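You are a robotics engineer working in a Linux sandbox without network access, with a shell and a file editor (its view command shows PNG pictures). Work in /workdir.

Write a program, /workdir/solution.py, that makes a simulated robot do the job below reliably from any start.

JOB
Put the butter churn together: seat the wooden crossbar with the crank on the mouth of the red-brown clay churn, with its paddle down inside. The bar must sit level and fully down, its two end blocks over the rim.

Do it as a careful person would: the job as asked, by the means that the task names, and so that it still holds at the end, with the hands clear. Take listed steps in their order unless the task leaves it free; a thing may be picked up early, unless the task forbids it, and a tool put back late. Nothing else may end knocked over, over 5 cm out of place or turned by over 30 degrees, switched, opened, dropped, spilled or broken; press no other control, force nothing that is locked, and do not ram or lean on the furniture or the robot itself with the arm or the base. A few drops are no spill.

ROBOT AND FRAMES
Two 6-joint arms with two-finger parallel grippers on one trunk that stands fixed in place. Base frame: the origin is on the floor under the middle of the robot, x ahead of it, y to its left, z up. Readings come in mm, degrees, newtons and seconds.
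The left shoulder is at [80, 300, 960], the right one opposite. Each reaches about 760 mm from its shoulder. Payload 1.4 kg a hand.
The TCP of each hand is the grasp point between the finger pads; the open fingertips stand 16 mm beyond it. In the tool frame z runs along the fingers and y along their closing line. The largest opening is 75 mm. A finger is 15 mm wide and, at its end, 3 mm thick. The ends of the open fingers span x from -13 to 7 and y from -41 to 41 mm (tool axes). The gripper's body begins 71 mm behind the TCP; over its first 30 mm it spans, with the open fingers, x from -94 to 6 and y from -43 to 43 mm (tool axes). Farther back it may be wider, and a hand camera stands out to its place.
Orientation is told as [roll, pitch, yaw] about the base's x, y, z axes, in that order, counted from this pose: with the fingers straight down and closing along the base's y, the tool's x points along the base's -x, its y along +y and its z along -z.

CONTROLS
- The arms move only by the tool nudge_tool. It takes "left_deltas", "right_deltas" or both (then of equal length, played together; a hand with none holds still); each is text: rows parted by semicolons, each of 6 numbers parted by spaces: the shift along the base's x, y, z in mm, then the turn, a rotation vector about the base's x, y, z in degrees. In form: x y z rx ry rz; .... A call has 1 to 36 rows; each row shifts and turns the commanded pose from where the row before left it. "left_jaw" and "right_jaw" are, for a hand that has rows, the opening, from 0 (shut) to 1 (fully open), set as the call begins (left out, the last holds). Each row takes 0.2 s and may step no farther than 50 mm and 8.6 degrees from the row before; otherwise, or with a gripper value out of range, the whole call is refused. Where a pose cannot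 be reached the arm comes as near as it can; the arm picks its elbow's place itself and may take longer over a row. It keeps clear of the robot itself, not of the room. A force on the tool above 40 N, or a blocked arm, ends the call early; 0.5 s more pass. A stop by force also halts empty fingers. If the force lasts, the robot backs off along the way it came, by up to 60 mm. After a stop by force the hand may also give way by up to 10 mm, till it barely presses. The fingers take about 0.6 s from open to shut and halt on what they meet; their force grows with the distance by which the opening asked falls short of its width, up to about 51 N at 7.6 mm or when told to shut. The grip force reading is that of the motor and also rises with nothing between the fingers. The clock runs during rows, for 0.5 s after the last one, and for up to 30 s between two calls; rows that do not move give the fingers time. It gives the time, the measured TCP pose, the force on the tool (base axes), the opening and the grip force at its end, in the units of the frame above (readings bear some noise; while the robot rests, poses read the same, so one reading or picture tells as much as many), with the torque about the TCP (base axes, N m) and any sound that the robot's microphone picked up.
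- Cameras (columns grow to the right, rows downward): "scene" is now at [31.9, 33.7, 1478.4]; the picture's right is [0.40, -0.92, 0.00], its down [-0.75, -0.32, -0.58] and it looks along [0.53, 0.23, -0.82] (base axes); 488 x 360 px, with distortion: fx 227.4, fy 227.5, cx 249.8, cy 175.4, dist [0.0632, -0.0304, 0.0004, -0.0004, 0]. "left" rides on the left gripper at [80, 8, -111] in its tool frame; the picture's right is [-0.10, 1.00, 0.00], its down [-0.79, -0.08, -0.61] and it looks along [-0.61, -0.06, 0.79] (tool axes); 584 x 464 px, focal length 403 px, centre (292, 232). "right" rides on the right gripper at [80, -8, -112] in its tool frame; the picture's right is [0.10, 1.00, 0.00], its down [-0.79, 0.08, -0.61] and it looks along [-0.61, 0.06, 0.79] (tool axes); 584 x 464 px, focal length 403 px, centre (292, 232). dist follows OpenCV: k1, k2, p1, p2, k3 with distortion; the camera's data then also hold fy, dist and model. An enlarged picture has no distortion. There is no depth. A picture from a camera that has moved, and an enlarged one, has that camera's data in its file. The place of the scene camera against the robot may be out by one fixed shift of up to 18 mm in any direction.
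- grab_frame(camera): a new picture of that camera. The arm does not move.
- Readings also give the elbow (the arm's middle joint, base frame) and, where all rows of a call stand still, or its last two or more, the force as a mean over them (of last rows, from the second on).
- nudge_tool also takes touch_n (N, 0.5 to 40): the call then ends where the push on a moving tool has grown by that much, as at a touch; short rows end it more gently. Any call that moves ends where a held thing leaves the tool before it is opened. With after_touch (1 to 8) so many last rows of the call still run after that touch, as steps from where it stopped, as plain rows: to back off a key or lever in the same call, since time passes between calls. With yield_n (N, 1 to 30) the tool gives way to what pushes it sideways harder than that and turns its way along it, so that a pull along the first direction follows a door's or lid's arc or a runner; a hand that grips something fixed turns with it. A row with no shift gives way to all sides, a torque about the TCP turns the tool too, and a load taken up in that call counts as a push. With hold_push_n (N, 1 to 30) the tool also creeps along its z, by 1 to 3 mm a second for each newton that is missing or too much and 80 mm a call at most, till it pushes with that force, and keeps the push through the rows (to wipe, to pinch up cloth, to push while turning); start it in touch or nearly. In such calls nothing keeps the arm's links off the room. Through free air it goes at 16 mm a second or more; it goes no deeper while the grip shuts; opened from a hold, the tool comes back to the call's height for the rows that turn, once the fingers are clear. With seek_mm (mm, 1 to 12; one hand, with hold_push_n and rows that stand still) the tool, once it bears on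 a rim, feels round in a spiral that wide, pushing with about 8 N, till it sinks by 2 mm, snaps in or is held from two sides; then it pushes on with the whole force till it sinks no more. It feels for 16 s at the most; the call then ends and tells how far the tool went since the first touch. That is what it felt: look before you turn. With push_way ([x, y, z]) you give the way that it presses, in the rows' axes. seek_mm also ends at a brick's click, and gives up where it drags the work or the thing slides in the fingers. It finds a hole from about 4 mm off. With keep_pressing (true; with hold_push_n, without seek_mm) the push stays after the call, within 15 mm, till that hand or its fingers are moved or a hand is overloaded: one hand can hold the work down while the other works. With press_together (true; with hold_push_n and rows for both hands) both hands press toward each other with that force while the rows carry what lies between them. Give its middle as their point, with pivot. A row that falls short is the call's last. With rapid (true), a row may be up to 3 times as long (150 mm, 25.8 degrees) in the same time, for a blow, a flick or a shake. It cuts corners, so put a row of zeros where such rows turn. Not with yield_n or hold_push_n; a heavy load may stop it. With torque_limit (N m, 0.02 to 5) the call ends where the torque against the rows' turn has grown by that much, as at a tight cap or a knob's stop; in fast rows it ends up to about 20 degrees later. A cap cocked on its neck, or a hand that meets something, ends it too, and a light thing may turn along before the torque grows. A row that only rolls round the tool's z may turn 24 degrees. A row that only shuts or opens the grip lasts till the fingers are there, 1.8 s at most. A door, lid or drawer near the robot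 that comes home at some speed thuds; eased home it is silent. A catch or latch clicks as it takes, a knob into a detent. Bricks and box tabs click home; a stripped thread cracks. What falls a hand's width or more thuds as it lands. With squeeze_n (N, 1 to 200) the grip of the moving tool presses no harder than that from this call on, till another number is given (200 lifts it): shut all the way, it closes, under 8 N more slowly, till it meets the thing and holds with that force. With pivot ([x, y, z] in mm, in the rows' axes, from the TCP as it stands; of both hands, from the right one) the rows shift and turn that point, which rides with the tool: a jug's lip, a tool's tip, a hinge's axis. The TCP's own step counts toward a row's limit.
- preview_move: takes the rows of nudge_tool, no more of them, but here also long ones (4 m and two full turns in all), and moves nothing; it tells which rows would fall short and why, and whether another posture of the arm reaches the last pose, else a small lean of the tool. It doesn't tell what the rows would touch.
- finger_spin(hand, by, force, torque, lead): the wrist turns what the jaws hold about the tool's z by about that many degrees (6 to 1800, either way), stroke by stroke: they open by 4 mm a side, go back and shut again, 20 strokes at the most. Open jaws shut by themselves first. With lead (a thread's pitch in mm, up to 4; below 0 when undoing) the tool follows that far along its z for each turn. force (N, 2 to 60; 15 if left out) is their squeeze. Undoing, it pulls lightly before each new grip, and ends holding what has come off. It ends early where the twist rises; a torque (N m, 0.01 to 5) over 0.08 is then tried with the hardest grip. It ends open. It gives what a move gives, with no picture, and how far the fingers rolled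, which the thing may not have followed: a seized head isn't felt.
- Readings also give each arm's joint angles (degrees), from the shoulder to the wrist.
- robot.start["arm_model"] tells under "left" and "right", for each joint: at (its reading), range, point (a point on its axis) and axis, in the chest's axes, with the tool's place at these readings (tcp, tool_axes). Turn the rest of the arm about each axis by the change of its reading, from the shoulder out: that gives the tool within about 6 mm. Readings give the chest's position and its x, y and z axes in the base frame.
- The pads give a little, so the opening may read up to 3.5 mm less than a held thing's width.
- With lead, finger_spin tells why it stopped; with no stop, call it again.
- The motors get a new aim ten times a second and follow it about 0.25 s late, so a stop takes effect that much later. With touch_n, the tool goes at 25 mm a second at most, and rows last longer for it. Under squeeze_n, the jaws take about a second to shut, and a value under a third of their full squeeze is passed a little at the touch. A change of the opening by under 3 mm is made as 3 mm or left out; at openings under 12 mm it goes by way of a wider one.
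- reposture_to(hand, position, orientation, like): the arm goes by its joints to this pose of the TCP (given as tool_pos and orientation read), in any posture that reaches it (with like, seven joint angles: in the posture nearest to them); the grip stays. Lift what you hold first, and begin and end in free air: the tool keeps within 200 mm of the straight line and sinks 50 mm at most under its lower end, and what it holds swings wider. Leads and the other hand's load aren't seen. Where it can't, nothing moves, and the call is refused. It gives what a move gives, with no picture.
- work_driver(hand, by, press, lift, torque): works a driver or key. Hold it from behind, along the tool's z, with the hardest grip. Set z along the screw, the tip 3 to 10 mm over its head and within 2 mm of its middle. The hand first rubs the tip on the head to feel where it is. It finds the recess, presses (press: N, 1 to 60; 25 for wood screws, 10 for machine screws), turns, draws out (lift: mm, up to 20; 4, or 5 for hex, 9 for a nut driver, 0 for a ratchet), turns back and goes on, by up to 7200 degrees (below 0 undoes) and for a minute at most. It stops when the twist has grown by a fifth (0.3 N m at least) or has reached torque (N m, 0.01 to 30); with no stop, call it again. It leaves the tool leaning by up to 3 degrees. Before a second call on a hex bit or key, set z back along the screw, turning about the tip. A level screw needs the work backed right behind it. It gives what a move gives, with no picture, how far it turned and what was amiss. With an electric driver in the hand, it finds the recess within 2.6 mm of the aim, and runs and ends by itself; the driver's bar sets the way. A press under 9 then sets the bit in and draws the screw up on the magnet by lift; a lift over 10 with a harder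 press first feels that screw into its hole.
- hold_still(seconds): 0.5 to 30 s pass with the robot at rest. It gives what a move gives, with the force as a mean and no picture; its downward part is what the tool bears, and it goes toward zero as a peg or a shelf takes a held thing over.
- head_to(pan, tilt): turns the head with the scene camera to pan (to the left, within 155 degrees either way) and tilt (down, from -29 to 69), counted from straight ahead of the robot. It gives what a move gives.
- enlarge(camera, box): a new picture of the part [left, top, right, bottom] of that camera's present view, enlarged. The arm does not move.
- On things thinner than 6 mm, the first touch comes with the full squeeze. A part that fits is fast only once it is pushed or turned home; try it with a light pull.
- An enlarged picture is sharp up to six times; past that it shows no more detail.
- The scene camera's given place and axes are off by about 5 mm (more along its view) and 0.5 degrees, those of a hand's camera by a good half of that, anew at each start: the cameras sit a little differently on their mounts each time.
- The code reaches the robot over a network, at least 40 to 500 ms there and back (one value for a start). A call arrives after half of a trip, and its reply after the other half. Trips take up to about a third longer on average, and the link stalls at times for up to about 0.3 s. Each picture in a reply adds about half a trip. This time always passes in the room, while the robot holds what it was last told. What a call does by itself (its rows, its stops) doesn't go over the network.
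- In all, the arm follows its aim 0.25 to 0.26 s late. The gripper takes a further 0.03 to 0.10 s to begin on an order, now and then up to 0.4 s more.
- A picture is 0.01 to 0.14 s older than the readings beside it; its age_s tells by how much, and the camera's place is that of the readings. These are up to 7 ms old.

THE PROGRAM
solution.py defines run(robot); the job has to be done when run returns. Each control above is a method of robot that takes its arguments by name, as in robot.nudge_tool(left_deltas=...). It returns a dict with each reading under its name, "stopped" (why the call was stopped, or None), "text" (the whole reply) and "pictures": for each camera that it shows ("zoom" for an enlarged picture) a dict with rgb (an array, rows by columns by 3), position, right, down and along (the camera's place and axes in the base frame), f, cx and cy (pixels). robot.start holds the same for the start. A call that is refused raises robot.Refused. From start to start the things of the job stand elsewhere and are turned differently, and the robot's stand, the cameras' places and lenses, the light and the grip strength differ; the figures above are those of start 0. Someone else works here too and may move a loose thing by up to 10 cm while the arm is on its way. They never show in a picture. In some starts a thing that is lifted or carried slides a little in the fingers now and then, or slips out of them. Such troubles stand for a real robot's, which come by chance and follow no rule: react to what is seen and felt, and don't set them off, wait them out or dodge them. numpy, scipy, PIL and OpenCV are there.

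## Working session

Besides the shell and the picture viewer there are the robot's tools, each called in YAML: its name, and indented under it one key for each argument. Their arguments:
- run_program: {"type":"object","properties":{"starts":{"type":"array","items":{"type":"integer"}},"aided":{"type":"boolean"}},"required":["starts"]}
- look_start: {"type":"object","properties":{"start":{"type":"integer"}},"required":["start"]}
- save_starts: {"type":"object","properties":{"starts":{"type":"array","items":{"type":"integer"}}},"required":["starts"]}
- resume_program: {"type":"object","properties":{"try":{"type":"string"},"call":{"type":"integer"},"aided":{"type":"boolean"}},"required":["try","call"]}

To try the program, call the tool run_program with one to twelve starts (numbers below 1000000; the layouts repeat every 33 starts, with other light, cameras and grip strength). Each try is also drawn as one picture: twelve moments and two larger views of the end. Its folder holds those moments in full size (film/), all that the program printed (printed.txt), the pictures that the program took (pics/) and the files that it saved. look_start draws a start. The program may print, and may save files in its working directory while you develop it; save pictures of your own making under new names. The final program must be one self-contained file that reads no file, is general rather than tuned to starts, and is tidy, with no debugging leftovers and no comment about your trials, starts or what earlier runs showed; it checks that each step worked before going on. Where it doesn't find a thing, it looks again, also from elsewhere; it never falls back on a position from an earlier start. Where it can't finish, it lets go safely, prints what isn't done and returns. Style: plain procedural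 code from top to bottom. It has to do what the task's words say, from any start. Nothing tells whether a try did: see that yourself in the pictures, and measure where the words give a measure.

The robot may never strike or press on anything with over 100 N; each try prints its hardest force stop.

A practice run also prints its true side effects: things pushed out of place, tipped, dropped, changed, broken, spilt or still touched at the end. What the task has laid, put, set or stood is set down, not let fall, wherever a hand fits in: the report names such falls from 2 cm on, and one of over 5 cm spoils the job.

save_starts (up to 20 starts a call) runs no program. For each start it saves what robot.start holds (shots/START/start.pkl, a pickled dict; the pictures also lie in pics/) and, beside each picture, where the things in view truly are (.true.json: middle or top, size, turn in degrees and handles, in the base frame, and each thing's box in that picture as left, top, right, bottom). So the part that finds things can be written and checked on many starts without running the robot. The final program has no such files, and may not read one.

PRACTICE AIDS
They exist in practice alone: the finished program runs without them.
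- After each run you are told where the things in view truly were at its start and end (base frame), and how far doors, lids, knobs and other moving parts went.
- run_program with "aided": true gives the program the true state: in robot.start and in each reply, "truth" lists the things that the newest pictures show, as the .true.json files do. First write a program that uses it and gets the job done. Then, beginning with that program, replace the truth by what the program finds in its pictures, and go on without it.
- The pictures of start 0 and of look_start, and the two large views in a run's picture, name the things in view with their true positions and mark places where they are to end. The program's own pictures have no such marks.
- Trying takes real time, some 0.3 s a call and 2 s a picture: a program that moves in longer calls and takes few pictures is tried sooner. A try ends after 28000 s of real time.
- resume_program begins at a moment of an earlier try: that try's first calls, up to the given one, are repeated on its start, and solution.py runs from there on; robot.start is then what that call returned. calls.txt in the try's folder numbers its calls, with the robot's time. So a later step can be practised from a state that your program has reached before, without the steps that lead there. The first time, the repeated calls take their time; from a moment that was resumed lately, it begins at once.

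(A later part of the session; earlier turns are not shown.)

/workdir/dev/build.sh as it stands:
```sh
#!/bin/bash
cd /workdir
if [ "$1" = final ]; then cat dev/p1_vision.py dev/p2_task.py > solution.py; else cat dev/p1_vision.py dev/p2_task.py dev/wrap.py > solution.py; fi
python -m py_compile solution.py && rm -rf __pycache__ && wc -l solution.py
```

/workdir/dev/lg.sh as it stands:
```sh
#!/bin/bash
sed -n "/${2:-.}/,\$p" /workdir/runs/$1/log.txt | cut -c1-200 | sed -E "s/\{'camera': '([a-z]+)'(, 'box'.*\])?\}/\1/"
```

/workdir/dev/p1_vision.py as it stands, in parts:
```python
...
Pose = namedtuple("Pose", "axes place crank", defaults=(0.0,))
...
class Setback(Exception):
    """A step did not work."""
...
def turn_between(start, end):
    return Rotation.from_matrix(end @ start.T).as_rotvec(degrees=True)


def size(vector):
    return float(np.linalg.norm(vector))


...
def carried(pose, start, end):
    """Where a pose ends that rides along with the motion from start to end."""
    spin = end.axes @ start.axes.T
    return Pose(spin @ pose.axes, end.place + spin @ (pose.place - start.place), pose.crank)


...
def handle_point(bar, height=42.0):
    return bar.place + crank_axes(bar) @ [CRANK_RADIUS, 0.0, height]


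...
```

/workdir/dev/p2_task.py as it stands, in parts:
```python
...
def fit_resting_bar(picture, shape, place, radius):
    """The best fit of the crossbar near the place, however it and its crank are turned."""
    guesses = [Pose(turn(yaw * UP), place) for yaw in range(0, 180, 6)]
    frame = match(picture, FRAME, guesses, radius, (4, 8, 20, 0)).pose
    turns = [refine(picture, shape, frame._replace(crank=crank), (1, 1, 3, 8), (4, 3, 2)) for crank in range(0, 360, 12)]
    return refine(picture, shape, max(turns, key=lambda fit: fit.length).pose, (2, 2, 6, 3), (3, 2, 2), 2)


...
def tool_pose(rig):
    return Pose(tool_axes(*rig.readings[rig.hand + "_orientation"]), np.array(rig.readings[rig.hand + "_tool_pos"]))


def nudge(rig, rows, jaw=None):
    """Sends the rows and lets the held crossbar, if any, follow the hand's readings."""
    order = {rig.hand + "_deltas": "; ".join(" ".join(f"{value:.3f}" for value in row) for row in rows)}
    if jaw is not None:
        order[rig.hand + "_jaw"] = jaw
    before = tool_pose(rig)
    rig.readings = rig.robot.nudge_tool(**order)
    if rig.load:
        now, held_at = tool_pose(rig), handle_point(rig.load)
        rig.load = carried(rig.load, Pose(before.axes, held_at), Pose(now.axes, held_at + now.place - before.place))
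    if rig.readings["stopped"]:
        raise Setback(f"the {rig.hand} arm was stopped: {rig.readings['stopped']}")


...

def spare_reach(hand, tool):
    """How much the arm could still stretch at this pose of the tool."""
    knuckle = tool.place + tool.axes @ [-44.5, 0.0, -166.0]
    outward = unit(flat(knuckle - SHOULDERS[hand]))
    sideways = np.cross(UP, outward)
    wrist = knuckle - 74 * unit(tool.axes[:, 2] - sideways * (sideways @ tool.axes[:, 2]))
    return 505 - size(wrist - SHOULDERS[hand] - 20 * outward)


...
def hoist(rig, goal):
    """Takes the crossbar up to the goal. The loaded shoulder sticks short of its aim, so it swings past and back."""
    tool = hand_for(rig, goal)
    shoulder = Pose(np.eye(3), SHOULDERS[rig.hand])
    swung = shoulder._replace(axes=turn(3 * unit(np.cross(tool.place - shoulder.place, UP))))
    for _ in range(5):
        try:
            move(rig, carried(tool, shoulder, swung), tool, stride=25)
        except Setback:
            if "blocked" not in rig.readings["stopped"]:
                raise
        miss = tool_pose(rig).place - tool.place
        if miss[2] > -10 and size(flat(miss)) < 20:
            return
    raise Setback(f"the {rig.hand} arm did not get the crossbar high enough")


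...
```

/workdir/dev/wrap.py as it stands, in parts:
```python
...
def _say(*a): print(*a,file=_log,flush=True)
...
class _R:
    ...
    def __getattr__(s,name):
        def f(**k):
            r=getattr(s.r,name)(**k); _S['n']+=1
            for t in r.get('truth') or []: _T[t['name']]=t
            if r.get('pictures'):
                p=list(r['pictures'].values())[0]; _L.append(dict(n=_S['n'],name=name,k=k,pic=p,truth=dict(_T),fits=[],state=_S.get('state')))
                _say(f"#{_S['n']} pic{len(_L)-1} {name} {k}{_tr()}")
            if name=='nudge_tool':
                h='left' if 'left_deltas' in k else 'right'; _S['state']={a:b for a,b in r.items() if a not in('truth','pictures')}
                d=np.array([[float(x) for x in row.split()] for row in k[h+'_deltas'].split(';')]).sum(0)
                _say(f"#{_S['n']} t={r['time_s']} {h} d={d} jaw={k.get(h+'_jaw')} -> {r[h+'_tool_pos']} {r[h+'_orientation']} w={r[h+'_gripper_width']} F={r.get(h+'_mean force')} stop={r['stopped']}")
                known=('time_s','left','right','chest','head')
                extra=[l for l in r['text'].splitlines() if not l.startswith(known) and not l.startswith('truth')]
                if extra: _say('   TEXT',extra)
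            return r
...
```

```bash
cd /workdir && dev/lg.sh 015_start38 '>> pick_up' | grep -v 'pic[0-9]' | head -70
```

```text
>> pick_up [np.float64(36.1)]
#11 t=19.8 right d=[-28.3 300.7  -1.3   0.1   0.6  60.7] jaw=None -> [302.4, -128.7, 1067.4] [0.4, -44.5, 34.6] w=74.9 F=[-1.4, -2.48, -3.51] stop=None
#12 t=23.4 right d=[187.9 143.1 -60.2   2.6  -4.3   1.3] jaw=None -> [491.7, 15.2, 1013.0] [-0.2, -50.5, 36.7] w=74.9 F=[-5.24, -4.43, -2.48] stop=None
      check_unmoved bar13 [668.5 100.8 938.6] yaw -180 tilt 0.3 cr 360 len 478 share 0.70 (0.5s)
      fit_churn churn [ 669.8 -133.7  950.3] yaw -0 tilt 0.0 cr 0 len 150 share 0.27 (0.6s)
      sight_bar bar13 [677.4 116.2 981.8] yaw 179 tilt 6.3 cr 360 len 845 share 0.66 (2.5s)
#15 t=27.1 right d=[ 51.9  46.7   4.6  17.4 -21.6  -0.6] jaw=None -> [546.1, 61.9, 1023.1] [3.4, -78.4, 32.7] w=74.9 F=[0.53, -0.32, 2.49] stop=None
      sight_bar bar13 [669.  113.5 981.4] yaw 180 tilt 6.3 cr 360 len 927 share 0.66 (1.6s)
#17 t=29.5 right d=[25.9 23.4 -6.5  8.2 -9.7 -0.1] jaw=None -> [569.8, 83.4, 1007.4] [91.3, -88.6, -54.9] w=74.9 F=[-5.18, -4.05, 0.68] stop=None
      sight_bar bar13 [663.6 109.6 980. ] yaw 180 tilt 6.3 cr 360 len 1083 share 0.80 (0.8s)
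#19 t=32.1 right d=[33.2 25.1 10.6  0.8 -0.7 -0.2] jaw=None -> [603.7, 110.6, 1024.2] [137.5, -87.2, -101.2] w=74.9 F=[-5.1, -4.94, 1.02] stop=None
      sight_bar bar13 [662.7 109.8 975.5] yaw 179 tilt 6.5 cr 360 len 991 share 0.70 (1.0s)
#21 t=34.5 right d=[ -1.6  -2.3 -10.8  -0.5   0.7  -0.1] jaw=None -> [602.5, 110.0, 1017.2] [130.2, -87.5, -93.9] w=74.9 F=[0.87, 0.02, 2.1] stop=None
      sight_bar bar13 [663.  110.  975.7] yaw 179 tilt 6.3 cr 360 len 941 share 0.61 (0.8s)
#23 t=37.5 right d=[0. 0. 0. 0. 0. 0.] jaw=0 -> [602.4, 109.7, 1016.3] [127.8, -87.6, -91.6] w=22.0 F=[0.58, 0.11, 1.69] stop=None
>> lift []
#24 t=42.1 right d=[ -0.4  -0.3 189.9   0.5  -0.5   0. ] jaw=None -> [601.7, 109.5, 1168.7] [33.9, -85.5, 2.2] w=22.0 F=[-4.72, -4.19, -4.06] stop=None
#25 t=45.2 right d=[ 0.3 -0.1 37.5  3.  -5.1 -0. ] jaw=None -> [601.1, 108.5, 1184.2] [40.1, -86.5, -3.9] w=22.0 F=[0.08, -0.57, -0.88] stop=stopped in row 10 (right hand): the arm was blocked; the co
   TEXT ['stops so far: 1', 'stopped in row 10 (right hand): the arm was blocked; the commanded pose is now the measured one']
#26 t=48.1 right d=[ 0.9  0.9 22.   2.6 -4.  -0.1] jaw=None -> [603.8, 110.4, 1171.0] [33.9, -85.5, 2.3] w=22.0 F=[-0.12, 0.27, -1.39] stop=stopped in row 9 (right hand): the arm was blocked; the comm
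   TEXT ['stops so far: 2', 'stopped in row 9 (right hand): the arm was blocked; the commanded pose is now the measured one']
#27 t=51.2 right d=[-1.8 -1.  35.2  3.  -5.  -0.1] jaw=None -> [601.9, 109.2, 1182.2] [39.9, -86.2, -3.7] w=22.0 F=[0.05, -0.46, -0.12] stop=stopped in row 10 (right hand): the arm was blocked; the co
   TEXT ['stops so far: 3', 'stopped in row 10 (right hand): the arm was blocked; the commanded pose is now the measured one']
#28 t=53.6 right d=[ 0.1  0.2 24.   2.6 -4.3 -0.1] jaw=None -> [606.1, 112.0, 1192.6] [113.1, -87.6, -76.9] w=22.0 F=[-1.38, -1.21, -2.04] stop=None
   TEXT ['stops so far: 3']
!! lift the right arm did not get the crossbar high enough
>> back_out []
>> put_back []
>> lift []
#29 t=56.1 right d=[-4.  -2.8 13.6  0.5 -1.1 -0. ] jaw=None -> [601.5, 109.1, 1215.0] [144.9, -86.6, -108.6] w=22.0 F=[2.6, 1.46, 0.85] stop=None
   TEXT ['stops so far: 3']
      watch bar13 [ 664.4  105.6 1135.2] yaw -180 tilt 1.0 cr 359 len 528 share 0.45 (0.7s)
#31 t=59.2 right d=[-1.3 -9.8  0.9 -0.6  0.8  0.4] jaw=None -> [599.5, 102.0, 1204.8] [102.5, -88.0, -65.7] w=22.0 F=[2.06, 2.09, 0.04] stop=None
   TEXT ['stops so far: 3']
#32 t=61.6 right d=[ 0.7 -2.7 11.1  0.8 -1.  -0.2] jaw=None -> [600.1, 98.1, 1222.3] [141.2, -86.5, -104.7] w=22.0 F=[-5.8, -3.99, -5.49] stop=None
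   TEXT ['stops so far: 3']
      watch bar13 [ 661.8   98.2 1142.9] yaw -179 tilt 0.9 cr 359 len 552 share 0.48 (1.7s)
#34 t=67.8 right d=[   7.5    2.9 -173.9   -0.8    0.4    0. ] jaw=None -> [599.5, 97.8, 1025.3] [39.5, -86.0, -2.9] w=22.0 F=[-1.25, -0.27, -0.12] stop=stopped in row 21 (right hand): the arm was blo
   TEXT ['stops so far: 4', 'stopped in row 21 (right hand): the arm was blocked; the commanded pose is now the measured one']
!! put_back the right arm was stopped: stopped in row 21 (right hand): the arm was blocked; the commanded pose is now the measured one
>> let_go []
#35 t=70.0 right d=[0. 0. 0. 0. 0. 0.] jaw=1 -> [601.8, 99.4, 1037.6] [84.9, -87.6, -48.2] w=74.5 F=[-0.23, -0.04, -0.84] stop=None
   TEXT ['stops so far: 4']
#36 t=72.4 right d=[-48.1 -35.9   8.    0.    0.    0. ] jaw=None -> [555.7, 65.9, 1048.9] [100.0, -87.5, -63.4] w=74.5 F=[5.59, 4.77, -0.78] stop=None
   TEXT ['stops so far: 4']
#37 t=75.2 right d=[-34.1 -26.3  68.7 -23.1  27.    0.9] jaw=None -> [519.7, 36.9, 1127.1] [0.3, -56.7, 36.7] w=74.5 F=[-7.46, -4.88, -6.94] stop=None
   TEXT ['stops so far: 4']
>> park []
#38 t=79.2 right d=[-217.7 -159.6  -57.1   -7.1    9.3   -0.7] jaw=None -> [304.9, -120.9, 1070.3] [-0.3, -45.0, 36.4] w=74.5 F=[0.48, 2.01, 1.33] stop=None
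   TEXT ['stops so far: 4']
#39 t=83.0 right d=[  27.  -305.9   -0.3    0.2    0.   -61.2] jaw=None -> [329.2, -425.7, 1065.2] [-0.5, -43.9, -24.0] w=74.5 F=[-1.9, 2.14, -3.66] stop=None
   TEXT ['stops so far: 4']
>> survey []
      fit_churn churn [ 668.9 -132.7  952.9] yaw -0 tilt 0.9 cr 0 len 813 share 0.87 (0.3s)
      find_bar bar10 [ 650.1 -160.9  937.9] yaw 161 tilt 1.0 cr 57 len 173 share 0.15 (0.7s)
      find_bar bar13 [647.9  85.1 937.8] yaw 0 tilt 0.6 cr 179 len 916 share 0.78 (0.8s)
>> pick_up [np.float64(36.2)]
#46 t=91.2 right d=[-27.  302.8   4.8   0.5  -1.1  60.5] jaw=None -> [303.0, -127.6, 1069.8] [0.3, -44.8, 34.8] w=74.5 F=[-1.57, -2.18, -3.36] stop=None
   TEXT ['stops so far: 4']
#47 t=94.7 right d=[166.5 127.1 -62.9   2.5  -3.9   1.2] jaw=None -> [468.7, -1.4, 1012.2] [0.0, -50.0, 36.6] w=74.5 F=[-4.98, -4.24, -2.39] stop=None
   TEXT ['stops so far: 4']
      check_unmoved bar13 [649.   85.7 936.6] yaw 0 tilt 0.5 cr 179 len 511 share 0.73 (0.1s)
      fit_churn churn [ 670.9 -133.9  949. ] yaw 0 tilt 0.0 cr 0 len 127 share 0.23 (0.2s)
      sight_bar bar13 [654.4  98.9 985.5] yaw -1 tilt 4.3 cr 179 len 650 share 0.51 (0.5s)
#50 t=97.9 right d=[ 53.2  47.9  14.7  16.6 -20.1  -0.7] jaw=None -> [523.2, 46.9, 1033.7] [4.0, -76.7, 32.3] w=74.5 F=[-0.76, -1.75, 1.88] stop=None
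   TEXT ['stops so far: 4']
      sight_bar bar13 [648.7  98.9 981.4] yaw -1 tilt 6.8 cr 179 len 756 share 0.65 (0.5s)
#52 t=100.4 right d=[ 28.6  24.7 -17.3   9.7 -11.1  -0.3] jaw=None -> [551.9, 71.5, 1016.9] [120.2, -87.3, -83.9] w=74.5 F=[-1.13, -1.72, 1.86] stop=None
   TEXT ['stops so far: 4']
      sight_bar bar13 [641.5  94.  978.3] yaw -1 tilt 6.3 cr 179 len 938 share 0.82 (0.5s)
```

```bash
cd /workdir && for s in 29 30 31 32 33 34 35 36 37 38 39 40; do echo "== $s"; dev/lg.sh 015_start$s '>> lift' | sed '/>> let_go/,$d' | grep -E 'watch' | awk '{for(i=1;i<=NF;i++) if($i=="tilt") t=$(i+1); else if($i=="len") l=$(i+1); printf "%s/%s ", t, l}'; echo;  dev/lg.sh 015_start$s '>> lift' | sed '/>> let_go/,$d' | grep -oE ' w=[0-9.]+' | tr -d '\n'; echo; done
```

```text
== 29
1.6/546 2.4/702 0.7/486 0.1/481 0.8/483 0.8/487 
 w=22.0 w=22.0 w=22.0 w=22.3 w=22.3 w=22.3 w=22.3 w=22.3
== 30
0.2/510 1.7/699 1.0/507 0.5/504 0.8/533 0.9/522 
 w=21.8 w=21.8 w=21.0 w=21.0 w=21.0 w=21.0 w=21.0
== 31
0.6/604 1.1/665 0.7/542 0.8/503 1.0/474 0.8/473 
 w=21.8 w=21.8 w=22.1 w=22.1 w=22.1 w=22.1 w=22.1
== 32
0.1/522 0.6/665 0.8/476 0.3/480 0.4/425 0.1/430 
 w=22.5 w=22.5 w=22.5 w=22.5 w=22.5 w=22.5 w=22.5
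== 33
2.0/555 1.0/644 2.2/392 0.6/412 0.9/450 0.7/433 
 w=21.4 w=21.4 w=21.4 w=20.5 w=20.5 w=20.5 w=20.5
== 34
0.2/498 1.4/632 0.9/533 0.6/549 1.4/486 1.3/489 
 w=21.8 w=21.8 w=21.8 w=21.8 w=21.8 w=21.8 w=21.8
== 35
0.9/493 3.7/803 1.6/527 0.4/510 0.4/463 0.3/459 
 w=20.7 w=20.7 w=20.4 w=20.4 w=20.4 w=20.4 w=20.4
== 36
4.3/820 6.6/784 0.6/565 0.4/511 0.3/543 0.0/552 
 w=22.3 w=22.3 w=22.3 w=22.3 w=22.3 w=22.3 w=22.3
== 37
0.6/767 1.8/750 0.5/546 0.3/558 0.1/511 0.2/520 
 w=21.6 w=21.6 w=21.6 w=21.6 w=21.6 w=21.6 w=21.6
== 38
1.0/528 0.9/552 
 w=22.0 w=22.0 w=22.0 w=22.0 w=22.0 w=22.0 w=22.0 w=22.0 w=22.0
== 39
3.1/326 5.2/828 0.5/599 0.5/574 0.1/493 0.2/489 
 w=19.8 w=19.8 w=19.5 w=19.5 w=19.5 w=19.5 w=19.5
== 40
1.1/564 1.9/690 0.8/468 0.3/464 0.6/455 0.5/420 0.6/437 
 w=21.8 w=21.8 w=21.4 w=19.8 w=19.8 w=19.8 w=19.8 w=19.8 w=19.8
```

```bash
cd /workdir && cp dev/p2_task.py dev/p2_v2.py && python - <<'E'
p='dev/p2_task.py'
s=open(p).read()
old=s[s.index('def nudge('):s.index('def spare_reach')]
new='''def take_readings(rig, readings):
    """Keeps the readings, and lets the held crossbar, if any, follow the hand."""
    before = tool_pose(rig)
    rig.readings = readings
    if rig.load:
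        now, held_at = tool_pose(rig), handle_point(rig.load)
        rig.load = carried(rig.load, Pose(before.axes, held_at), Pose(now.axes, held_at + now.place - before.place))
    if readings["stopped"]:
        sagging = rig.load and "blocked" in readings["stopped"] and size(readings[rig.hand + "_wrist_force"]) < 12
        if not sagging:
            raise Setback(f"the {rig.hand} arm was stopped: {readings['stopped']}")


def nudge(rig, rows, **options):
    text = "; ".join(" ".join(f"{value:.3f}" for value in row) for row in rows)
    take_readings(rig, rig.robot.nudge_tool(**{rig.hand + "_deltas": text}, **options))


def move(rig, *goals, stride=30.0):
    """Moves the hand through the goals by what its readings lack to them, easing in and out, and lets it settle."""
    rows = []
    for start, goal in zip((tool_pose(rig),) + goals, goals):
        change = np.r_[goal.place - start.place, turn_between(start.axes, goal.axes)]
        count = max(2, int(np.ceil(1.6 * max(size(change[:3]) / stride, size(change[3:]) / 7))))
        pace = np.sin(np.pi * (np.arange(count) + 0.5) / count)
        rows.extend(np.outer(pace / pace.sum(), change))
    for first in range(0, len(rows), 36):
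        nudge(rig, rows[first:first + 36])
    take_readings(rig, rig.robot.hold_still(seconds=0.5))


def set_jaw(rig, jaw):
    nudge(rig, np.zeros((1, 6)), **{rig.hand + "_jaw": jaw})
    take_readings(rig, rig.robot.hold_still(seconds=1.0))


'''
s=s.replace(old,new)
s=s.replace('''        try:
            move(rig, carried(tool, shoulder, swung), tool, stride=25)
        except Setback:
            if "blocked" not in rig.readings["stopped"]:
                raise
''','''        move(rig, carried(tool, shoulder, swung), tool, stride=25)
''')
open(p,'w').write(s)
p='dev/wrap.py'
s=open(p).read()
s=s.replace('''            return r
        return f''','''            if name=='hold_still':
                h=_S['h']; _say(f"#{_S['n']} t={r['time_s']} settled -> {r[h+'_tool_pos']} {r[h+'_orientation']} w={r[h+'_gripper_width']} F={r.get(h+'_wrist_force')} stop={r['stopped']}")
            return r
        return f''')
s=s.replace("""else 'right'; _S['state']""","""else 'right'; _S['h']=h; _S['state']""").replace("r.get(h+'_mean force')","r.get(h+'_wrist_force')")
open(p,'w').write(s)
E
dev/build.sh
```

```text
776 solution.py
```

run_program:
  starts: [38]
  aided: true

```text
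start 38: the program ran to its end; ended at 100 s after 73 calls; force stops 0; side effects: none; picture: runs/016_start38/film.png
truly, at the start (base frame, mm): churn crossbar middle [680.0, 100.0, 933.0], turned -180.0 degrees; butter churn middle [679.0, -133.0, 876.0], turned -36.0 degrees; churn crank middle [659.0, 100.0, 905.0], turned to 0.0 degrees (shut 0.0, open 360.0)
truly, at the end (base frame, mm): churn crossbar middle [680.0, -134.0, 947.0], turned 171.0 degrees
truly, parts that move: churn crank turns from 0 (shut) to 360 (open) degrees: 0 at the start, -0.4 to 0 on the way, -0.4 at the end
The crossbar sits level on the churn with its paddle inside.
```

```bash
cd /workdir && dev/lg.sh 016_start38 '>> pick_up' | sed '/>> park/,$d' | cut -c1-170
```

```text
>> pick_up [np.float64(36.1)]
#15 t=21.9 right d=[-29.6 299.9  -1.3   0.1   0.6  60.6] jaw=None -> [300.5, -129.9, 1067.0] [0.4, -44.1, 34.5] w=74.9 F=[-1.3, -1.8, -3.0] stop=None
#16 t=22.9 settled -> [300.5, -129.9, 1067.1] [0.4, -44.1, 34.5] w=74.9 F=[-1.8, -1.9, -3.0] stop=None
#17 t=26.3 right d=[189.8 144.2 -59.7   2.8  -4.6   1.4] jaw=None -> [492.4, 15.7, 1014.2] [-0.2, -50.6, 36.6] w=74.9 F=[-4.2, -4.2, -2.3] stop=None
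#18 t=27.4 settled -> [492.4, 15.7, 1014.3] [-0.2, -50.7, 36.6] w=74.9 F=[-4.1, -3.2, -1.1] stop=None
#19 pic5 enlarge scene  TRUE bar [680. 100. 940.] yaw -180.0 tilt 0 churn [679.0, -133.0]
      check_unmoved bar13 [668.7 100.8 938.6] yaw 0 tilt 0.4 cr 180 len 460 share 0.67 (0.1s)
      fit_churn churn [ 669.5 -133.5  950.6] yaw 0 tilt 0.0 cr 0 len 148 share 0.27 (0.2s)
#20 pic6 grab_frame right  TRUE bar [680. 100. 940.] yaw -180.0 tilt 0 churn [679.0, -133.0]
      sight_bar bar13 [677.3 116.3 982. ] yaw -1 tilt 6.3 cr 180 len 876 share 0.69 (0.5s)
#21 t=30.5 right d=[ 51.1  46.3   3.6  17.2 -21.4  -0.5] jaw=None -> [545.4, 62.3, 1021.4] [3.4, -78.0, 32.7] w=74.9 F=[0.4, -0.7, 1.8] stop=None
#22 t=31.6 settled -> [545.3, 62.3, 1021.4] [3.4, -78.0, 32.7] w=74.9 F=[0.1, -0.7, 1.9] stop=None
#23 pic7 grab_frame right  TRUE bar [680. 100. 940.] yaw -180.0 tilt 0 churn [679.0, -133.0]
      sight_bar bar13 [668.9 113.1 981.3] yaw -1 tilt 6.3 cr 180 len 936 share 0.66 (0.6s)
#24 t=33.5 right d=[ 26.7  22.7  -5.    8.4 -10.   -0.1] jaw=None -> [570.0, 83.7, 1010.3] [113.5, -88.5, -77.1] w=74.9 F=[-1.1, -1.5, 2.2] stop=None
#25 t=34.6 settled -> [570.0, 83.7, 1010.7] [115.2, -88.5, -78.8] w=74.9 F=[-2.6, -1.5, 2.6] stop=None
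#26 pic8 grab_frame right  TRUE bar [680. 100. 940.] yaw -180.0 tilt 0 churn [679.0, -133.0]
      sight_bar bar13 [663.3 109.9 979.7] yaw -0 tilt 6.2 cr 180 len 1034 share 0.79 (0.7s)
#27 t=36.9 right d=[32.7 25.1  7.   0.5 -0.1 -0.2] jaw=None -> [603.0, 109.1, 1021.8] [144.3, -87.6, -107.9] w=74.9 F=[-5.2, -3.7, 0.3] stop=None
#28 t=37.9 settled -> [603.4, 109.6, 1021.5] [144.7, -87.6, -108.3] w=74.9 F=[-3.9, -3.8, 0.3] stop=None
#29 pic9 grab_frame right  TRUE bar [680. 100. 940.] yaw -180.0 tilt 0 churn [679.0, -133.0]
      sight_bar bar13 [662.6 110.  975.4] yaw -1 tilt 6.4 cr 180 len 961 share 0.68 (0.8s)
#30 t=39.9 right d=[-1.4 -0.9 -8.  -0.1  0.9 -0.2] jaw=None -> [603.5, 110.0, 1019.1] [131.0, -87.5, -94.7] w=74.9 F=[-0.7, -1.0, 0.8] stop=None
#31 t=41.0 settled -> [603.4, 110.0, 1019.0] [130.9, -87.5, -94.6] w=74.9 F=[0.0, 0.0, 1.2] stop=None
#32 pic10 grab_frame right  TRUE bar [680. 100. 940.] yaw -180.0 tilt 0 churn [679.0, -133.0]
      sight_bar bar13 [662.8 110.2 975. ] yaw -1 tilt 6.4 cr 180 len 948 share 0.65 (0.9s)
#33 t=43.0 right d=[-1.2 -0.9 -5.9 -0.3  0.4 -0.1] jaw=None -> [601.8, 109.2, 1011.3] [109.5, -87.8, -73.2] w=74.9 F=[2.4, 1.0, 1.6] stop=None
#34 t=44.1 settled -> [601.8, 109.2, 1011.1] [108.8, -87.8, -72.5] w=74.9 F=[0.8, 0.0, 1.9] stop=None
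#35 pic11 grab_frame right  TRUE bar [680. 100. 940.] yaw -180.0 tilt 0 churn [679.0, -133.0]
      sight_bar bar13 [662.7 110.2 975.7] yaw -0 tilt 6.4 cr 180 len 999 share 0.60 (0.8s)
#36 t=46.2 right d=[0. 0. 0. 0. 0. 0.] jaw=0 -> [601.7, 108.7, 1010.3] [106.2, -87.8, -70.0] w=22.0 F=[0.1, 0.1, 1.8] stop=None
#37 t=47.8 settled -> [601.7, 108.7, 1010.2] [106.3, -87.8, -70.2] w=22.0 F=[0.3, -0.4, 2.7] stop=None
>> lift []
#38 t=52.0 right d=[ -0.4  -0.3 189.8   0.4  -0.5   0. ] jaw=None -> [598.4, 107.4, 1163.8] [30.6, -84.9, 5.6] w=22.3 F=[-12.4, -9.1, -7.6] stop=None
#39 t=53.1 settled -> [598.5, 107.3, 1162.3] [30.1, -84.7, 6.2] w=22.3 F=[-4.6, -5.7, -4.4] stop=None
#40 t=55.3 right d=[ 2.8  1.1 37.7  3.  -5.  -0.3] jaw=None -> [603.6, 110.5, 1200.0] [114.3, -87.4, -78.3] w=22.3 F=[2.3, 0.7, 0.6] stop=None
#41 t=56.4 settled -> [603.5, 110.6, 1199.9] [113.9, -87.5, -77.8] w=22.3 F=[0.4, 0.1, -0.3] stop=None
#42 pic12 enlarge scene  TRUE bar [ 679.  106. 1126.] yaw 180.0 tilt 0 churn [679.0, -133.0]
      watch bar13 [ 666.8  106.8 1125.6] yaw -0 tilt 0.3 cr 179 len 527 share 0.45 (0.7s)
>> carry []
#43 t=61.6 right d=[   2.8 -230.1    2.3   -0.1   -0.    -8.7] jaw=None -> [604.5, -118.5, 1207.1] [114.8, -86.6, -87.5] w=22.3 F=[0.0, 0.7, 0.2] stop=None
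#44 t=62.7 settled -> [604.5, -118.5, 1207.0] [114.6, -86.6, -87.3] w=22.3 F=[0.5, 0.7, 0.8] stop=None
#45 pic13 enlarge scene  TRUE bar [ 677. -126. 1139.] yaw 171.0 tilt 3 churn [679.0, -133.0]
      watch bar13 [ 669.5 -124.9 1137.8] yaw -9 tilt 2.5 cr 179 len 715 share 0.59 (0.8s)
#46 pic14 enlarge scene  TRUE bar [ 677. -126. 1138.] yaw 171.0 tilt 3 churn [679.0, -133.0]
      fit_churn churn [ 668.1 -132.3  953.7] yaw -0 tilt 0.6 cr 0 len 477 share 0.81 (0.2s)
>> seat []
>> lower [array([ 0.,  0., 60.])]
#47 t=68.1 right d=[  -1.    -5.9 -125.7   -2.5   -0.5    0. ] jaw=None -> [601.3, -124.2, 1079.6] [103.7, -88.9, -76.6] w=22.3 F=[0.3, 0.7, 0.3] stop=None
#48 t=69.2 settled -> [601.3, -124.3, 1079.5] [103.0, -88.9, -75.8] w=22.3 F=[-0.4, 1.1, -0.9] stop=None
#49 pic15 enlarge scene  TRUE bar [ 674. -135. 1012.] yaw 171.0 tilt 1 churn [679.0, -133.0]
      watch bar10 [ 661.5 -133.6 1014. ] yaw -9 tilt 1.1 cr 179 len 486 share 0.47 (0.6s)
      fit_churn churn [ 668.8 -132.6  952.4] yaw -0 tilt 0.7 cr 0 len 401 share 0.64 (0.3s)
>> lower [array([ 0. ,  0. , 33.5])]
#50 t=71.6 right d=[  6.7   1.3 -28.6  -0.6  -1.    0. ] jaw=None -> [606.9, -122.8, 1051.1] [158.1, -89.3, -130.6] w=22.3 F=[-2.6, 0.6, 0.3] stop=None
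#51 t=72.8 settled -> [606.8, -122.9, 1051.1] [156.9, -89.3, -129.3] w=22.3 F=[0.4, 0.6, -0.2] stop=None
#52 pic16 enlarge scene  TRUE bar [ 680. -133.  984.] yaw 171.0 tilt 0 churn [679.0, -133.0]
      watch bar10 [ 668.  -132.4  986. ] yaw -8 tilt 0.4 cr 179 len 475 share 0.46 (0.6s)
      fit_churn churn [ 668.4 -132.6  952.7] yaw -0 tilt 0.6 cr 0 len 412 share 0.59 (0.2s)
>> lower [array([0., 0., 8.])]
#53 t=75.2 right d=[  0.6  -0.2 -25.4   0.   -0.4   0. ] jaw=None -> [607.4, -122.9, 1024.7] [177.3, -89.3, -149.8] w=22.3 F=[-1.4, 0.0, 0.1] stop=None
#54 t=76.2 settled -> [607.4, -122.9, 1024.6] [177.1, -89.3, -149.6] w=22.3 F=[-0.9, 0.4, 0.8] stop=None
#55 pic17 enlarge scene  TRUE bar [ 681. -134.  958.] yaw 171.0 tilt 0 churn [679.0, -133.0]
      watch bar10 [ 671.2 -133.4  957.9] yaw -8 tilt 0.4 cr 179 len 412 share 0.40 (0.6s)
      fit_churn churn [ 667.4 -132.7  953.5] yaw -0 tilt 0.4 cr 0 len 404 share 0.53 (0.3s)
>> lower [array([0., 0., 0.])]
#56 t=78.3 right d=[-2.4  0.5 -5.   0.3 -0.2  0. ] jaw=None -> [605.9, -123.3, 1021.5] [-175.8, -88.7, -156.7] w=22.3 F=[0.4, 1.2, -0.3] stop=None
#57 t=79.4 settled -> [605.9, -123.3, 1021.5] [-175.7, -88.7, -156.8] w=22.3 F=[-0.3, -0.4, 0.8] stop=None
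#58 pic18 enlarge scene  TRUE bar [ 680. -134.  955.] yaw 171.0 tilt 1 churn [679.0, -133.0]
      watch bar10 [ 666.5 -133.1  957.9] yaw -8 tilt 0.8 cr 179 len 450 share 0.44 (0.5s)
      fit_churn churn [ 667.2 -132.7  953.8] yaw -0 tilt 0.3 cr 0 len 442 share 0.57 (0.2s)
>> let_go []
#59 t=81.5 right d=[0. 0. 0. 0. 0. 0.] jaw=1 -> [608.0, -122.8, 1040.5] [-168.7, -84.2, -163.7] w=74.9 F=[0.4, 0.4, -0.3] stop=None
#60 t=83.1 settled -> [608.0, -122.9, 1040.6] [-168.7, -84.2, -163.8] w=74.9 F=[0.5, 0.7, -1.0] stop=None
#61 t=85.1 right d=[-53.2 -27.8   8.    0.    0.    0. ] jaw=None -> [557.7, -149.2, 1049.7] [-166.4, -83.9, -166.0] w=74.9 F=[4.1, 1.0, -1.6] stop=None
#62 t=86.2 settled -> [557.7, -149.2, 1049.8] [-166.4, -83.9, -166.1] w=74.9 F=[4.7, 2.1, -0.4] stop=None
#63 t=88.8 right d=[-38.4 -20.   70.8 -17.7  36.9  -0.4] jaw=None -> [517.0, -173.4, 1126.3] [-0.2, -56.4, 27.7] w=74.9 F=[-0.8, -0.5, -0.8] stop=None
#64 t=89.8 settled -> [517.3, -172.9, 1127.0] [-0.4, -56.2, 27.8] w=74.9 F=[-3.7, -1.3, -3.4] stop=None
```

```bash
cd /workdir && python - <<'E'
p='dev/p2_task.py'
s=open(p).read()
old=s[s.index('def take_readings('):s.index('def spare_reach')]
new='''def nudge(rig, rows, **options):
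    """Sends the rows and lets the held crossbar, if any, follow the hand's readings."""
    text = "; ".join(" ".join(f"{value:.3f}" for value in row) for row in rows)
    before = tool_pose(rig)
    rig.readings = rig.robot.nudge_tool(**{rig.hand + "_deltas": text}, **options)
    stop = rig.readings["stopped"]
    if rig.load:
        now, held_at = tool_pose(rig), handle_point(rig.load)
        rig.load = carried(rig.load, Pose(before.axes, held_at), Pose(now.axes, held_at + now.place - before.place))
    # An arm that sags under the crossbar reads as blocked; the look after each loaded move tells how far it got.
    if stop and not (rig.load and "blocked" in stop):
        raise Setback(f"the {rig.hand} arm was stopped: {stop}")


def move(rig, *goals, stride=30.0):
    """Moves the hand through the goals by what its readings lack to them, easing in and out."""
    rows = []
    for start, goal in zip((tool_pose(rig),) + goals, goals):
        change = np.r_[goal.place - start.place, turn_between(start.axes, goal.axes)]
        count = max(2, int(np.ceil(1.6 * max(size(change[:3]) / stride, size(change[3:]) / 7))))
        pace = np.sin(np.pi * (np.arange(count) + 0.5) / count)
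        rows.extend(np.outer(pace / pace.sum(), change))
    for first in range(0, len(rows), 36):
        nudge(rig, rows[first:first + 36])


def set_jaw(rig, jaw):
    nudge(rig, np.zeros((1, 6)), **{rig.hand + "_jaw": jaw})
    rig.readings = rig.robot.hold_still(seconds=0.5)


'''
s=s.replace(old,new)
open(p,'w').write(s)
E
dev/build.sh; grep -n "stopped" runs/015_start38/log.txt | head -2 | cut -c1-400
```

```text
771 solution.py
38:#25 t=45.2 right d=[ 0.3 -0.1 37.5  3.  -5.1 -0. ] jaw=None -> [601.1, 108.5, 1184.2] [40.1, -86.5, -3.9] w=22.0 F=[0.08, -0.57, -0.88] stop=stopped in row 10 (right hand): the arm was blocked; the commanded pose is now the measured one
39:   TEXT ['stops so far: 1', 'stopped in row 10 (right hand): the arm was blocked; the commanded pose is now the measured one']
```

run_program:
  starts: [41,42,43,44,45,46,47,48,49,50,51,52]
  aided: false

```text
start 41: the program ran to its end; ended at 91 s after 51 calls; force stops 0; side effects: none; picture: runs/017_start41/film.png
truly, at the start (base frame, mm): churn crossbar middle [630.0, 150.0, 933.0], turned -180.0 degrees; churn crank middle [609.0, 150.0, 905.0], turned to 0.0 degrees (shut 0.0, open 360.0); butter churn middle [640.0, -52.0, 876.0], turned -121.0 degrees; linen top drawer middle [671.0, -400.0, 606.0], slid to 0.0 (shut 0.0, open 360.0); beetroot middle [800.0, -280.0, 826.0], turned -24.0 degrees; batter cup middle [799.0, 320.0, 838.0], turned 170.0 degrees; peanut bowl middle [821.0, -411.0, 821.0], turned -36.0 degrees
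truly, at the end (base frame, mm): churn crossbar middle [643.0, -53.0, 947.0], turned 174.0 degrees
truly, parts that move: churn crank turns from 0 (shut) to 360 (open) degrees: 0 at the start, -0.2 to 0 on the way, -0.2 at the end; linen top drawer slides from 0 (shut) to 360 (open) mm: 0 at the start, 0 to 0 on the way, 0 at the end
The crossbar sits level on the churn with its paddle inside.

start 42: the program ran to its end; ended at 80 s after 51 calls; force stops 0; side effects: none; picture: runs/017_start42/film.png
truly, at the start (base frame, mm): churn crossbar middle [630.0, 150.0, 933.0], turned -180.0 degrees; churn crank middle [609.0, 150.0, 905.0], turned to 0.0 degrees (shut 0.0, open 360.0); butter churn middle [645.0, -65.0, 876.0], turned 72.0 degrees; linen top drawer middle [671.0, -400.0, 606.0], slid to 0.0 (shut 0.0, open 360.0); beetroot middle [800.0, -280.0, 826.0], turned -24.0 degrees; batter cup middle [799.0, 320.0, 838.0], turned 170.0 degrees; peanut bowl middle [821.0, -411.0, 821.0], turned -36.0 degrees
truly, at the end (base frame, mm): churn crossbar middle [648.0, -65.0, 947.0], turned 174.0 degrees
truly, parts that move: churn crank turns from 0 (shut) to 360 (open) degrees: 0 at the start, -0.6 to 0 on the way, -0.2 at the end; linen top drawer slides from 0 (shut) to 360 (open) mm: 0 at the start, 0 to 0 on the way, 0 at the end
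The crossbar sits level on the churn with its paddle inside.

start 43: the program ran to its end; ended at 72 s after 49 calls; force stops 0; side effects: none; picture: runs/017_start43/film.png
truly, at the start (base frame, mm): churn crossbar middle [680.0, 150.0, 933.0], turned -180.0 degrees; churn crank middle [659.0, 150.0, 905.0], turned to 0.0 degrees (shut 0.0, open 360.0); butter churn middle [685.0, -36.0, 876.0], turned 101.0 degrees; linen top drawer middle [721.0, -400.0, 606.0], slid to 0.0 (shut 0.0, open 360.0)
truly, at the end (base frame, mm): churn crossbar middle [685.0, -37.0, 947.0], turned 177.0 degrees
truly, parts that move: churn crank turns from 0 (shut) to 360 (open) degrees: 0 at the start, -0.2 to 0.4 on the way, 0.4 at the end; linen top drawer slides from 0 (shut) to 360 (open) mm: 0 at the start, 0 to 0 on the way, 0 at the end
The crossbar sits level on the churn with its paddle inside.

start 44: the program ran to its end; ended at 92 s after 53 calls; force stops 0; side effects: none; picture: runs/017_start44/film.png
truly, at the start (base frame, mm): churn crossbar middle [630.0, 150.0, 933.0], turned -180.0 degrees; butter churn middle [601.0, -221.0, 876.0], turned 176.0 degrees; churn crank middle [609.0, 150.0, 905.0], turned to 0.0 degrees (shut 0.0, open 360.0); linen top drawer middle [671.0, -400.0, 606.0], slid to 0.0 (shut 0.0, open 360.0); batter cup middle [799.0, 320.0, 838.0], turned 170.0 degrees; peanut bowl middle [821.0, -411.0, 821.0], turned -36.0 degrees
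truly, at the end (base frame, mm): churn crossbar middle [602.0, -221.0, 947.0], turned 158.0 degrees; churn crank middle [583.0, -213.0, 918.0], turned to 0.0 degrees (shut 0.0, open 360.0); butter churn middle [601.0, -221.0, 876.0], turned 176.0 degrees
truly, parts that move: churn crank turns from 0 (shut) to 360 (open) degrees: 0 at the start, -0.2 to 0 on the way, 0 at the end; linen top drawer slides from 0 (shut) to 360 (open) mm: 0 at the start, 0 to 0 on the way, 0 at the end
The crossbar sits level on the churn with its paddle inside.

start 45: the program ran to its end; ended at 86 s after 47 calls; force stops 0; side effects: none; picture: runs/017_start45/film.png
truly, at the start (base frame, mm): churn crossbar middle [630.0, 100.0, 933.0], turned -180.0 degrees; butter churn middle [611.0, -244.0, 876.0], turned -120.0 degrees; churn crank middle [609.0, 100.0, 905.0], turned to 0.0 degrees (shut 0.0, open 360.0); batter cup middle [799.0, 270.0, 838.0], turned 170.0 degrees; linen top drawer middle [671.0, -450.0, 606.0], slid to 0.0 (shut 0.0, open 360.0)
truly, at the end (base frame, mm): churn crossbar middle [614.0, -246.0, 947.0], turned 162.0 degrees; churn crank middle [593.0, -239.0, 918.0], turned to -0.3 degrees (shut 0.0, open 360.0); butter churn middle [611.0, -244.0, 876.0], turned -120.0 degrees
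truly, parts that move: churn crank turns from 0 (shut) to 360 (open) degrees: 0 at the start, -0.3 to 0.1 on the way, -0.3 at the end; linen top drawer slides from 0 (shut) to 360 (open) mm: 0 at the start, 0 to 0 on the way, 0 at the end
The crossbar sits level on the churn with its paddle inside.

start 46: the program ran to its end; ended at 76 s after 51 calls; force stops 0; side effects: none; picture: runs/017_start46/film.png
truly, at the start (base frame, mm): churn crossbar middle [630.0, 150.0, 933.0], turned -180.0 degrees; butter churn middle [557.0, -137.0, 876.0], turned 91.0 degrees; churn crank middle [609.0, 150.0, 905.0], turned to 0.0 degrees (shut 0.0, open 360.0); linen top drawer middle [671.0, -400.0, 606.0], slid to 0.0 (shut 0.0, open 360.0); batter cup middle [799.0, 320.0, 838.0], turned 170.0 degrees; beetroot middle [800.0, -280.0, 826.0], turned -24.0 degrees; peanut bowl middle [821.0, -411.0, 821.0], turned -36.0 degrees
truly, at the end (base frame, mm): churn crossbar middle [554.0, -138.0, 947.0], turned 171.0 degrees; churn crank middle [533.0, -135.0, 918.0], turned to 0.5 degrees (shut 0.0, open 360.0); butter churn middle [557.0, -137.0, 876.0], turned 91.0 degrees
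truly, parts that move: churn crank turns from 0 (shut) to 360 (open) degrees: 0 at the start, -0.1 to 0.6 on the way, 0.5 at the end; linen top drawer slides from 0 (shut) to 360 (open) mm: 0 at the start, 0 to 0 on the way, 0 at the end
The crossbar sits level on the churn with its paddle inside.

start 47: the program ran to its end; ended at 77 s after 49 calls; force stops 0; side effects: none; picture: runs/017_start47/film.png
truly, at the start (base frame, mm): churn crossbar middle [630.0, 100.0, 933.0], turned -180.0 degrees; butter churn middle [570.0, -73.0, 876.0], turned -6.0 degrees; churn crank middle [609.0, 100.0, 905.0], turned to 0.0 degrees (shut 0.0, open 360.0); batter cup middle [799.0, 270.0, 838.0], turned 170.0 degrees; beetroot middle [800.0, -330.0, 826.0], turned -24.0 degrees; linen top drawer middle [671.0, -450.0, 606.0], slid to 0.0 (shut 0.0, open 360.0)
truly, at the end (base frame, mm): churn crossbar middle [567.0, -73.0, 947.0], turned 153.0 degrees
truly, parts that move: churn crank turns from 0 (shut) to 360 (open) degrees: 0 at the start, -0.4 to 0 on the way, -0.4 at the end; linen top drawer slides from 0 (shut) to 360 (open) mm: 0 at the start, 0 to 0 on the way, 0 at the end
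The crossbar sits level on the churn with its paddle inside.

start 48: the program ran to its end; ended at 71 s after 49 calls; force stops 0; side effects: none; picture: runs/017_start48/film.png
truly, at the start (base frame, mm): churn crossbar middle [630.0, 100.0, 933.0], turned -180.0 degrees; churn crank middle [609.0, 100.0, 905.0], turned to 0.0 degrees (shut 0.0, open 360.0); butter churn middle [640.0, -96.0, 876.0], turned 167.0 degrees; batter cup middle [799.0, 270.0, 838.0], turned 170.0 degrees; beetroot middle [800.0, -330.0, 826.0], turned -24.0 degrees; linen top drawer middle [671.0, -450.0, 606.0], slid to 0.0 (shut 0.0, open 360.0)
truly, at the end (base frame, mm): churn crossbar middle [640.0, -97.0, 947.0], turned -177.0 degrees
truly, parts that move: churn crank turns from 0 (shut) to 360 (open) degrees: 0 at the start, 0 to 0.5 on the way, 0.5 at the end; linen top drawer slides from 0 (shut) to 360 (open) mm: 0 at the start, 0 to 0 on the way, 0 at the end
The crossbar sits level on the churn with its paddle inside.

start 49: the program ran to its end; ended at 75 s after 47 calls; force stops 0; side effects: none; picture: runs/017_start49/film.png
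truly, at the start (base frame, mm): churn crossbar middle [680.0, 200.0, 933.0], turned -180.0 degrees; churn crank middle [659.0, 200.0, 905.0], turned to 0.0 degrees (shut 0.0, open 360.0); butter churn middle [631.0, -81.0, 876.0], turned -151.0 degrees; linen top drawer middle [721.0, -350.0, 606.0], slid to 0.0 (shut 0.0, open 360.0)
truly, at the end (base frame, mm): churn crossbar middle [628.0, -81.0, 947.0], turned 145.0 degrees
truly, parts that move: churn crank turns from 0 (shut) to 360 (open) degrees: 0 at the start, 0 to 0.6 on the way, 0.6 at the end; linen top drawer slides from 0 (shut) to 360 (open) mm: 0 at the start, 0 to 0 on the way, 0 at the end
The crossbar sits level on the churn with its paddle inside.

start 50: the program ran to its end; ended at 82 s after 53 calls; force stops 0; side effects: none; picture: runs/017_start50/film.png
truly, at the start (base frame, mm): churn crossbar middle [630.0, 150.0, 933.0], turned -180.0 degrees; churn crank middle [609.0, 150.0, 905.0], turned to 0.0 degrees (shut 0.0, open 360.0); butter churn middle [620.0, -91.0, 876.0], turned 57.0 degrees; linen top drawer middle [671.0, -400.0, 606.0], slid to 0.0 (shut 0.0, open 360.0); batter cup middle [799.0, 320.0, 838.0], turned 170.0 degrees; beetroot middle [800.0, -280.0, 826.0], turned -24.0 degrees; peanut bowl middle [821.0, -411.0, 821.0], turned -36.0 degrees
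truly, at the end (base frame, mm): churn crossbar middle [620.0, -92.0, 947.0], turned 172.0 degrees
truly, parts that move: churn crank turns from 0 (shut) to 360 (open) degrees: 0 at the start, -0.1 to 0 on the way, 0 at the end; linen top drawer slides from 0 (shut) to 360 (open) mm: 0 at the start, 0 to 0 on the way, 0 at the end
The crossbar sits level on the churn with its paddle inside.

start 51: the program ran to its end; ended at 73 s after 52 calls; force stops 0; side effects: none; picture: runs/017_start51/film.png
truly, at the start (base frame, mm): churn crossbar middle [630.0, 100.0, 933.0], turned -180.0 degrees; butter churn middle [583.0, -109.0, 876.0], turned -29.0 degrees; churn crank middle [609.0, 100.0, 905.0], turned to 0.0 degrees (shut 0.0, open 360.0); beetroot middle [800.0, -330.0, 826.0], turned -24.0 degrees; batter cup middle [799.0, 270.0, 838.0], turned 170.0 degrees; linen top drawer middle [671.0, -450.0, 606.0], slid to 0.0 (shut 0.0, open 360.0)
truly, at the end (base frame, mm): churn crossbar middle [580.0, -108.0, 947.0], turned -168.0 degrees; churn crank middle [559.0, -112.0, 918.0], turned to -0.4 degrees (shut 0.0, open 360.0); butter churn middle [583.0, -109.0, 876.0], turned -29.0 degrees
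truly, parts that move: churn crank turns from 0 (shut) to 360 (open) degrees: 0 at the start, -0.4 to 0 on the way, -0.4 at the end; linen top drawer slides from 0 (shut) to 360 (open) mm: 0 at the start, 0 to 0 on the way, 0 at the end
The crossbar sits level on the churn with its paddle inside.

start 52: the program ran to its end; ended at 81 s after 49 calls; force stops 0; side effects: none; picture: runs/017_start52/film.png
truly, at the start (base frame, mm): churn crossbar middle [630.0, 150.0, 933.0], turned -180.0 degrees; churn crank middle [609.0, 150.0, 905.0], turned to 0.0 degrees (shut 0.0, open 360.0); butter churn middle [633.0, -65.0, 876.0], turned 104.0 degrees; linen top drawer middle [671.0, -400.0, 606.0], slid to 0.0 (shut 0.0, open 360.0); batter cup middle [799.0, 320.0, 838.0], turned 170.0 degrees; beetroot middle [800.0, -280.0, 826.0], turned -24.0 degrees; peanut bowl middle [821.0, -411.0, 821.0], turned -36.0 degrees
truly, at the end (base frame, mm): churn crossbar middle [633.0, -67.0, 947.0], turned 175.0 degrees
truly, parts that move: churn crank turns from 0 (shut) to 360 (open) degrees: 0 at the start, -0.3 to 0.1 on the way, 0.1 at the end; linen top drawer slides from 0 (shut) to 360 (open) mm: 0 at the start, 0 to 0 on the way, 0 at the end
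The crossbar sits level on the churn with its paddle inside.
```

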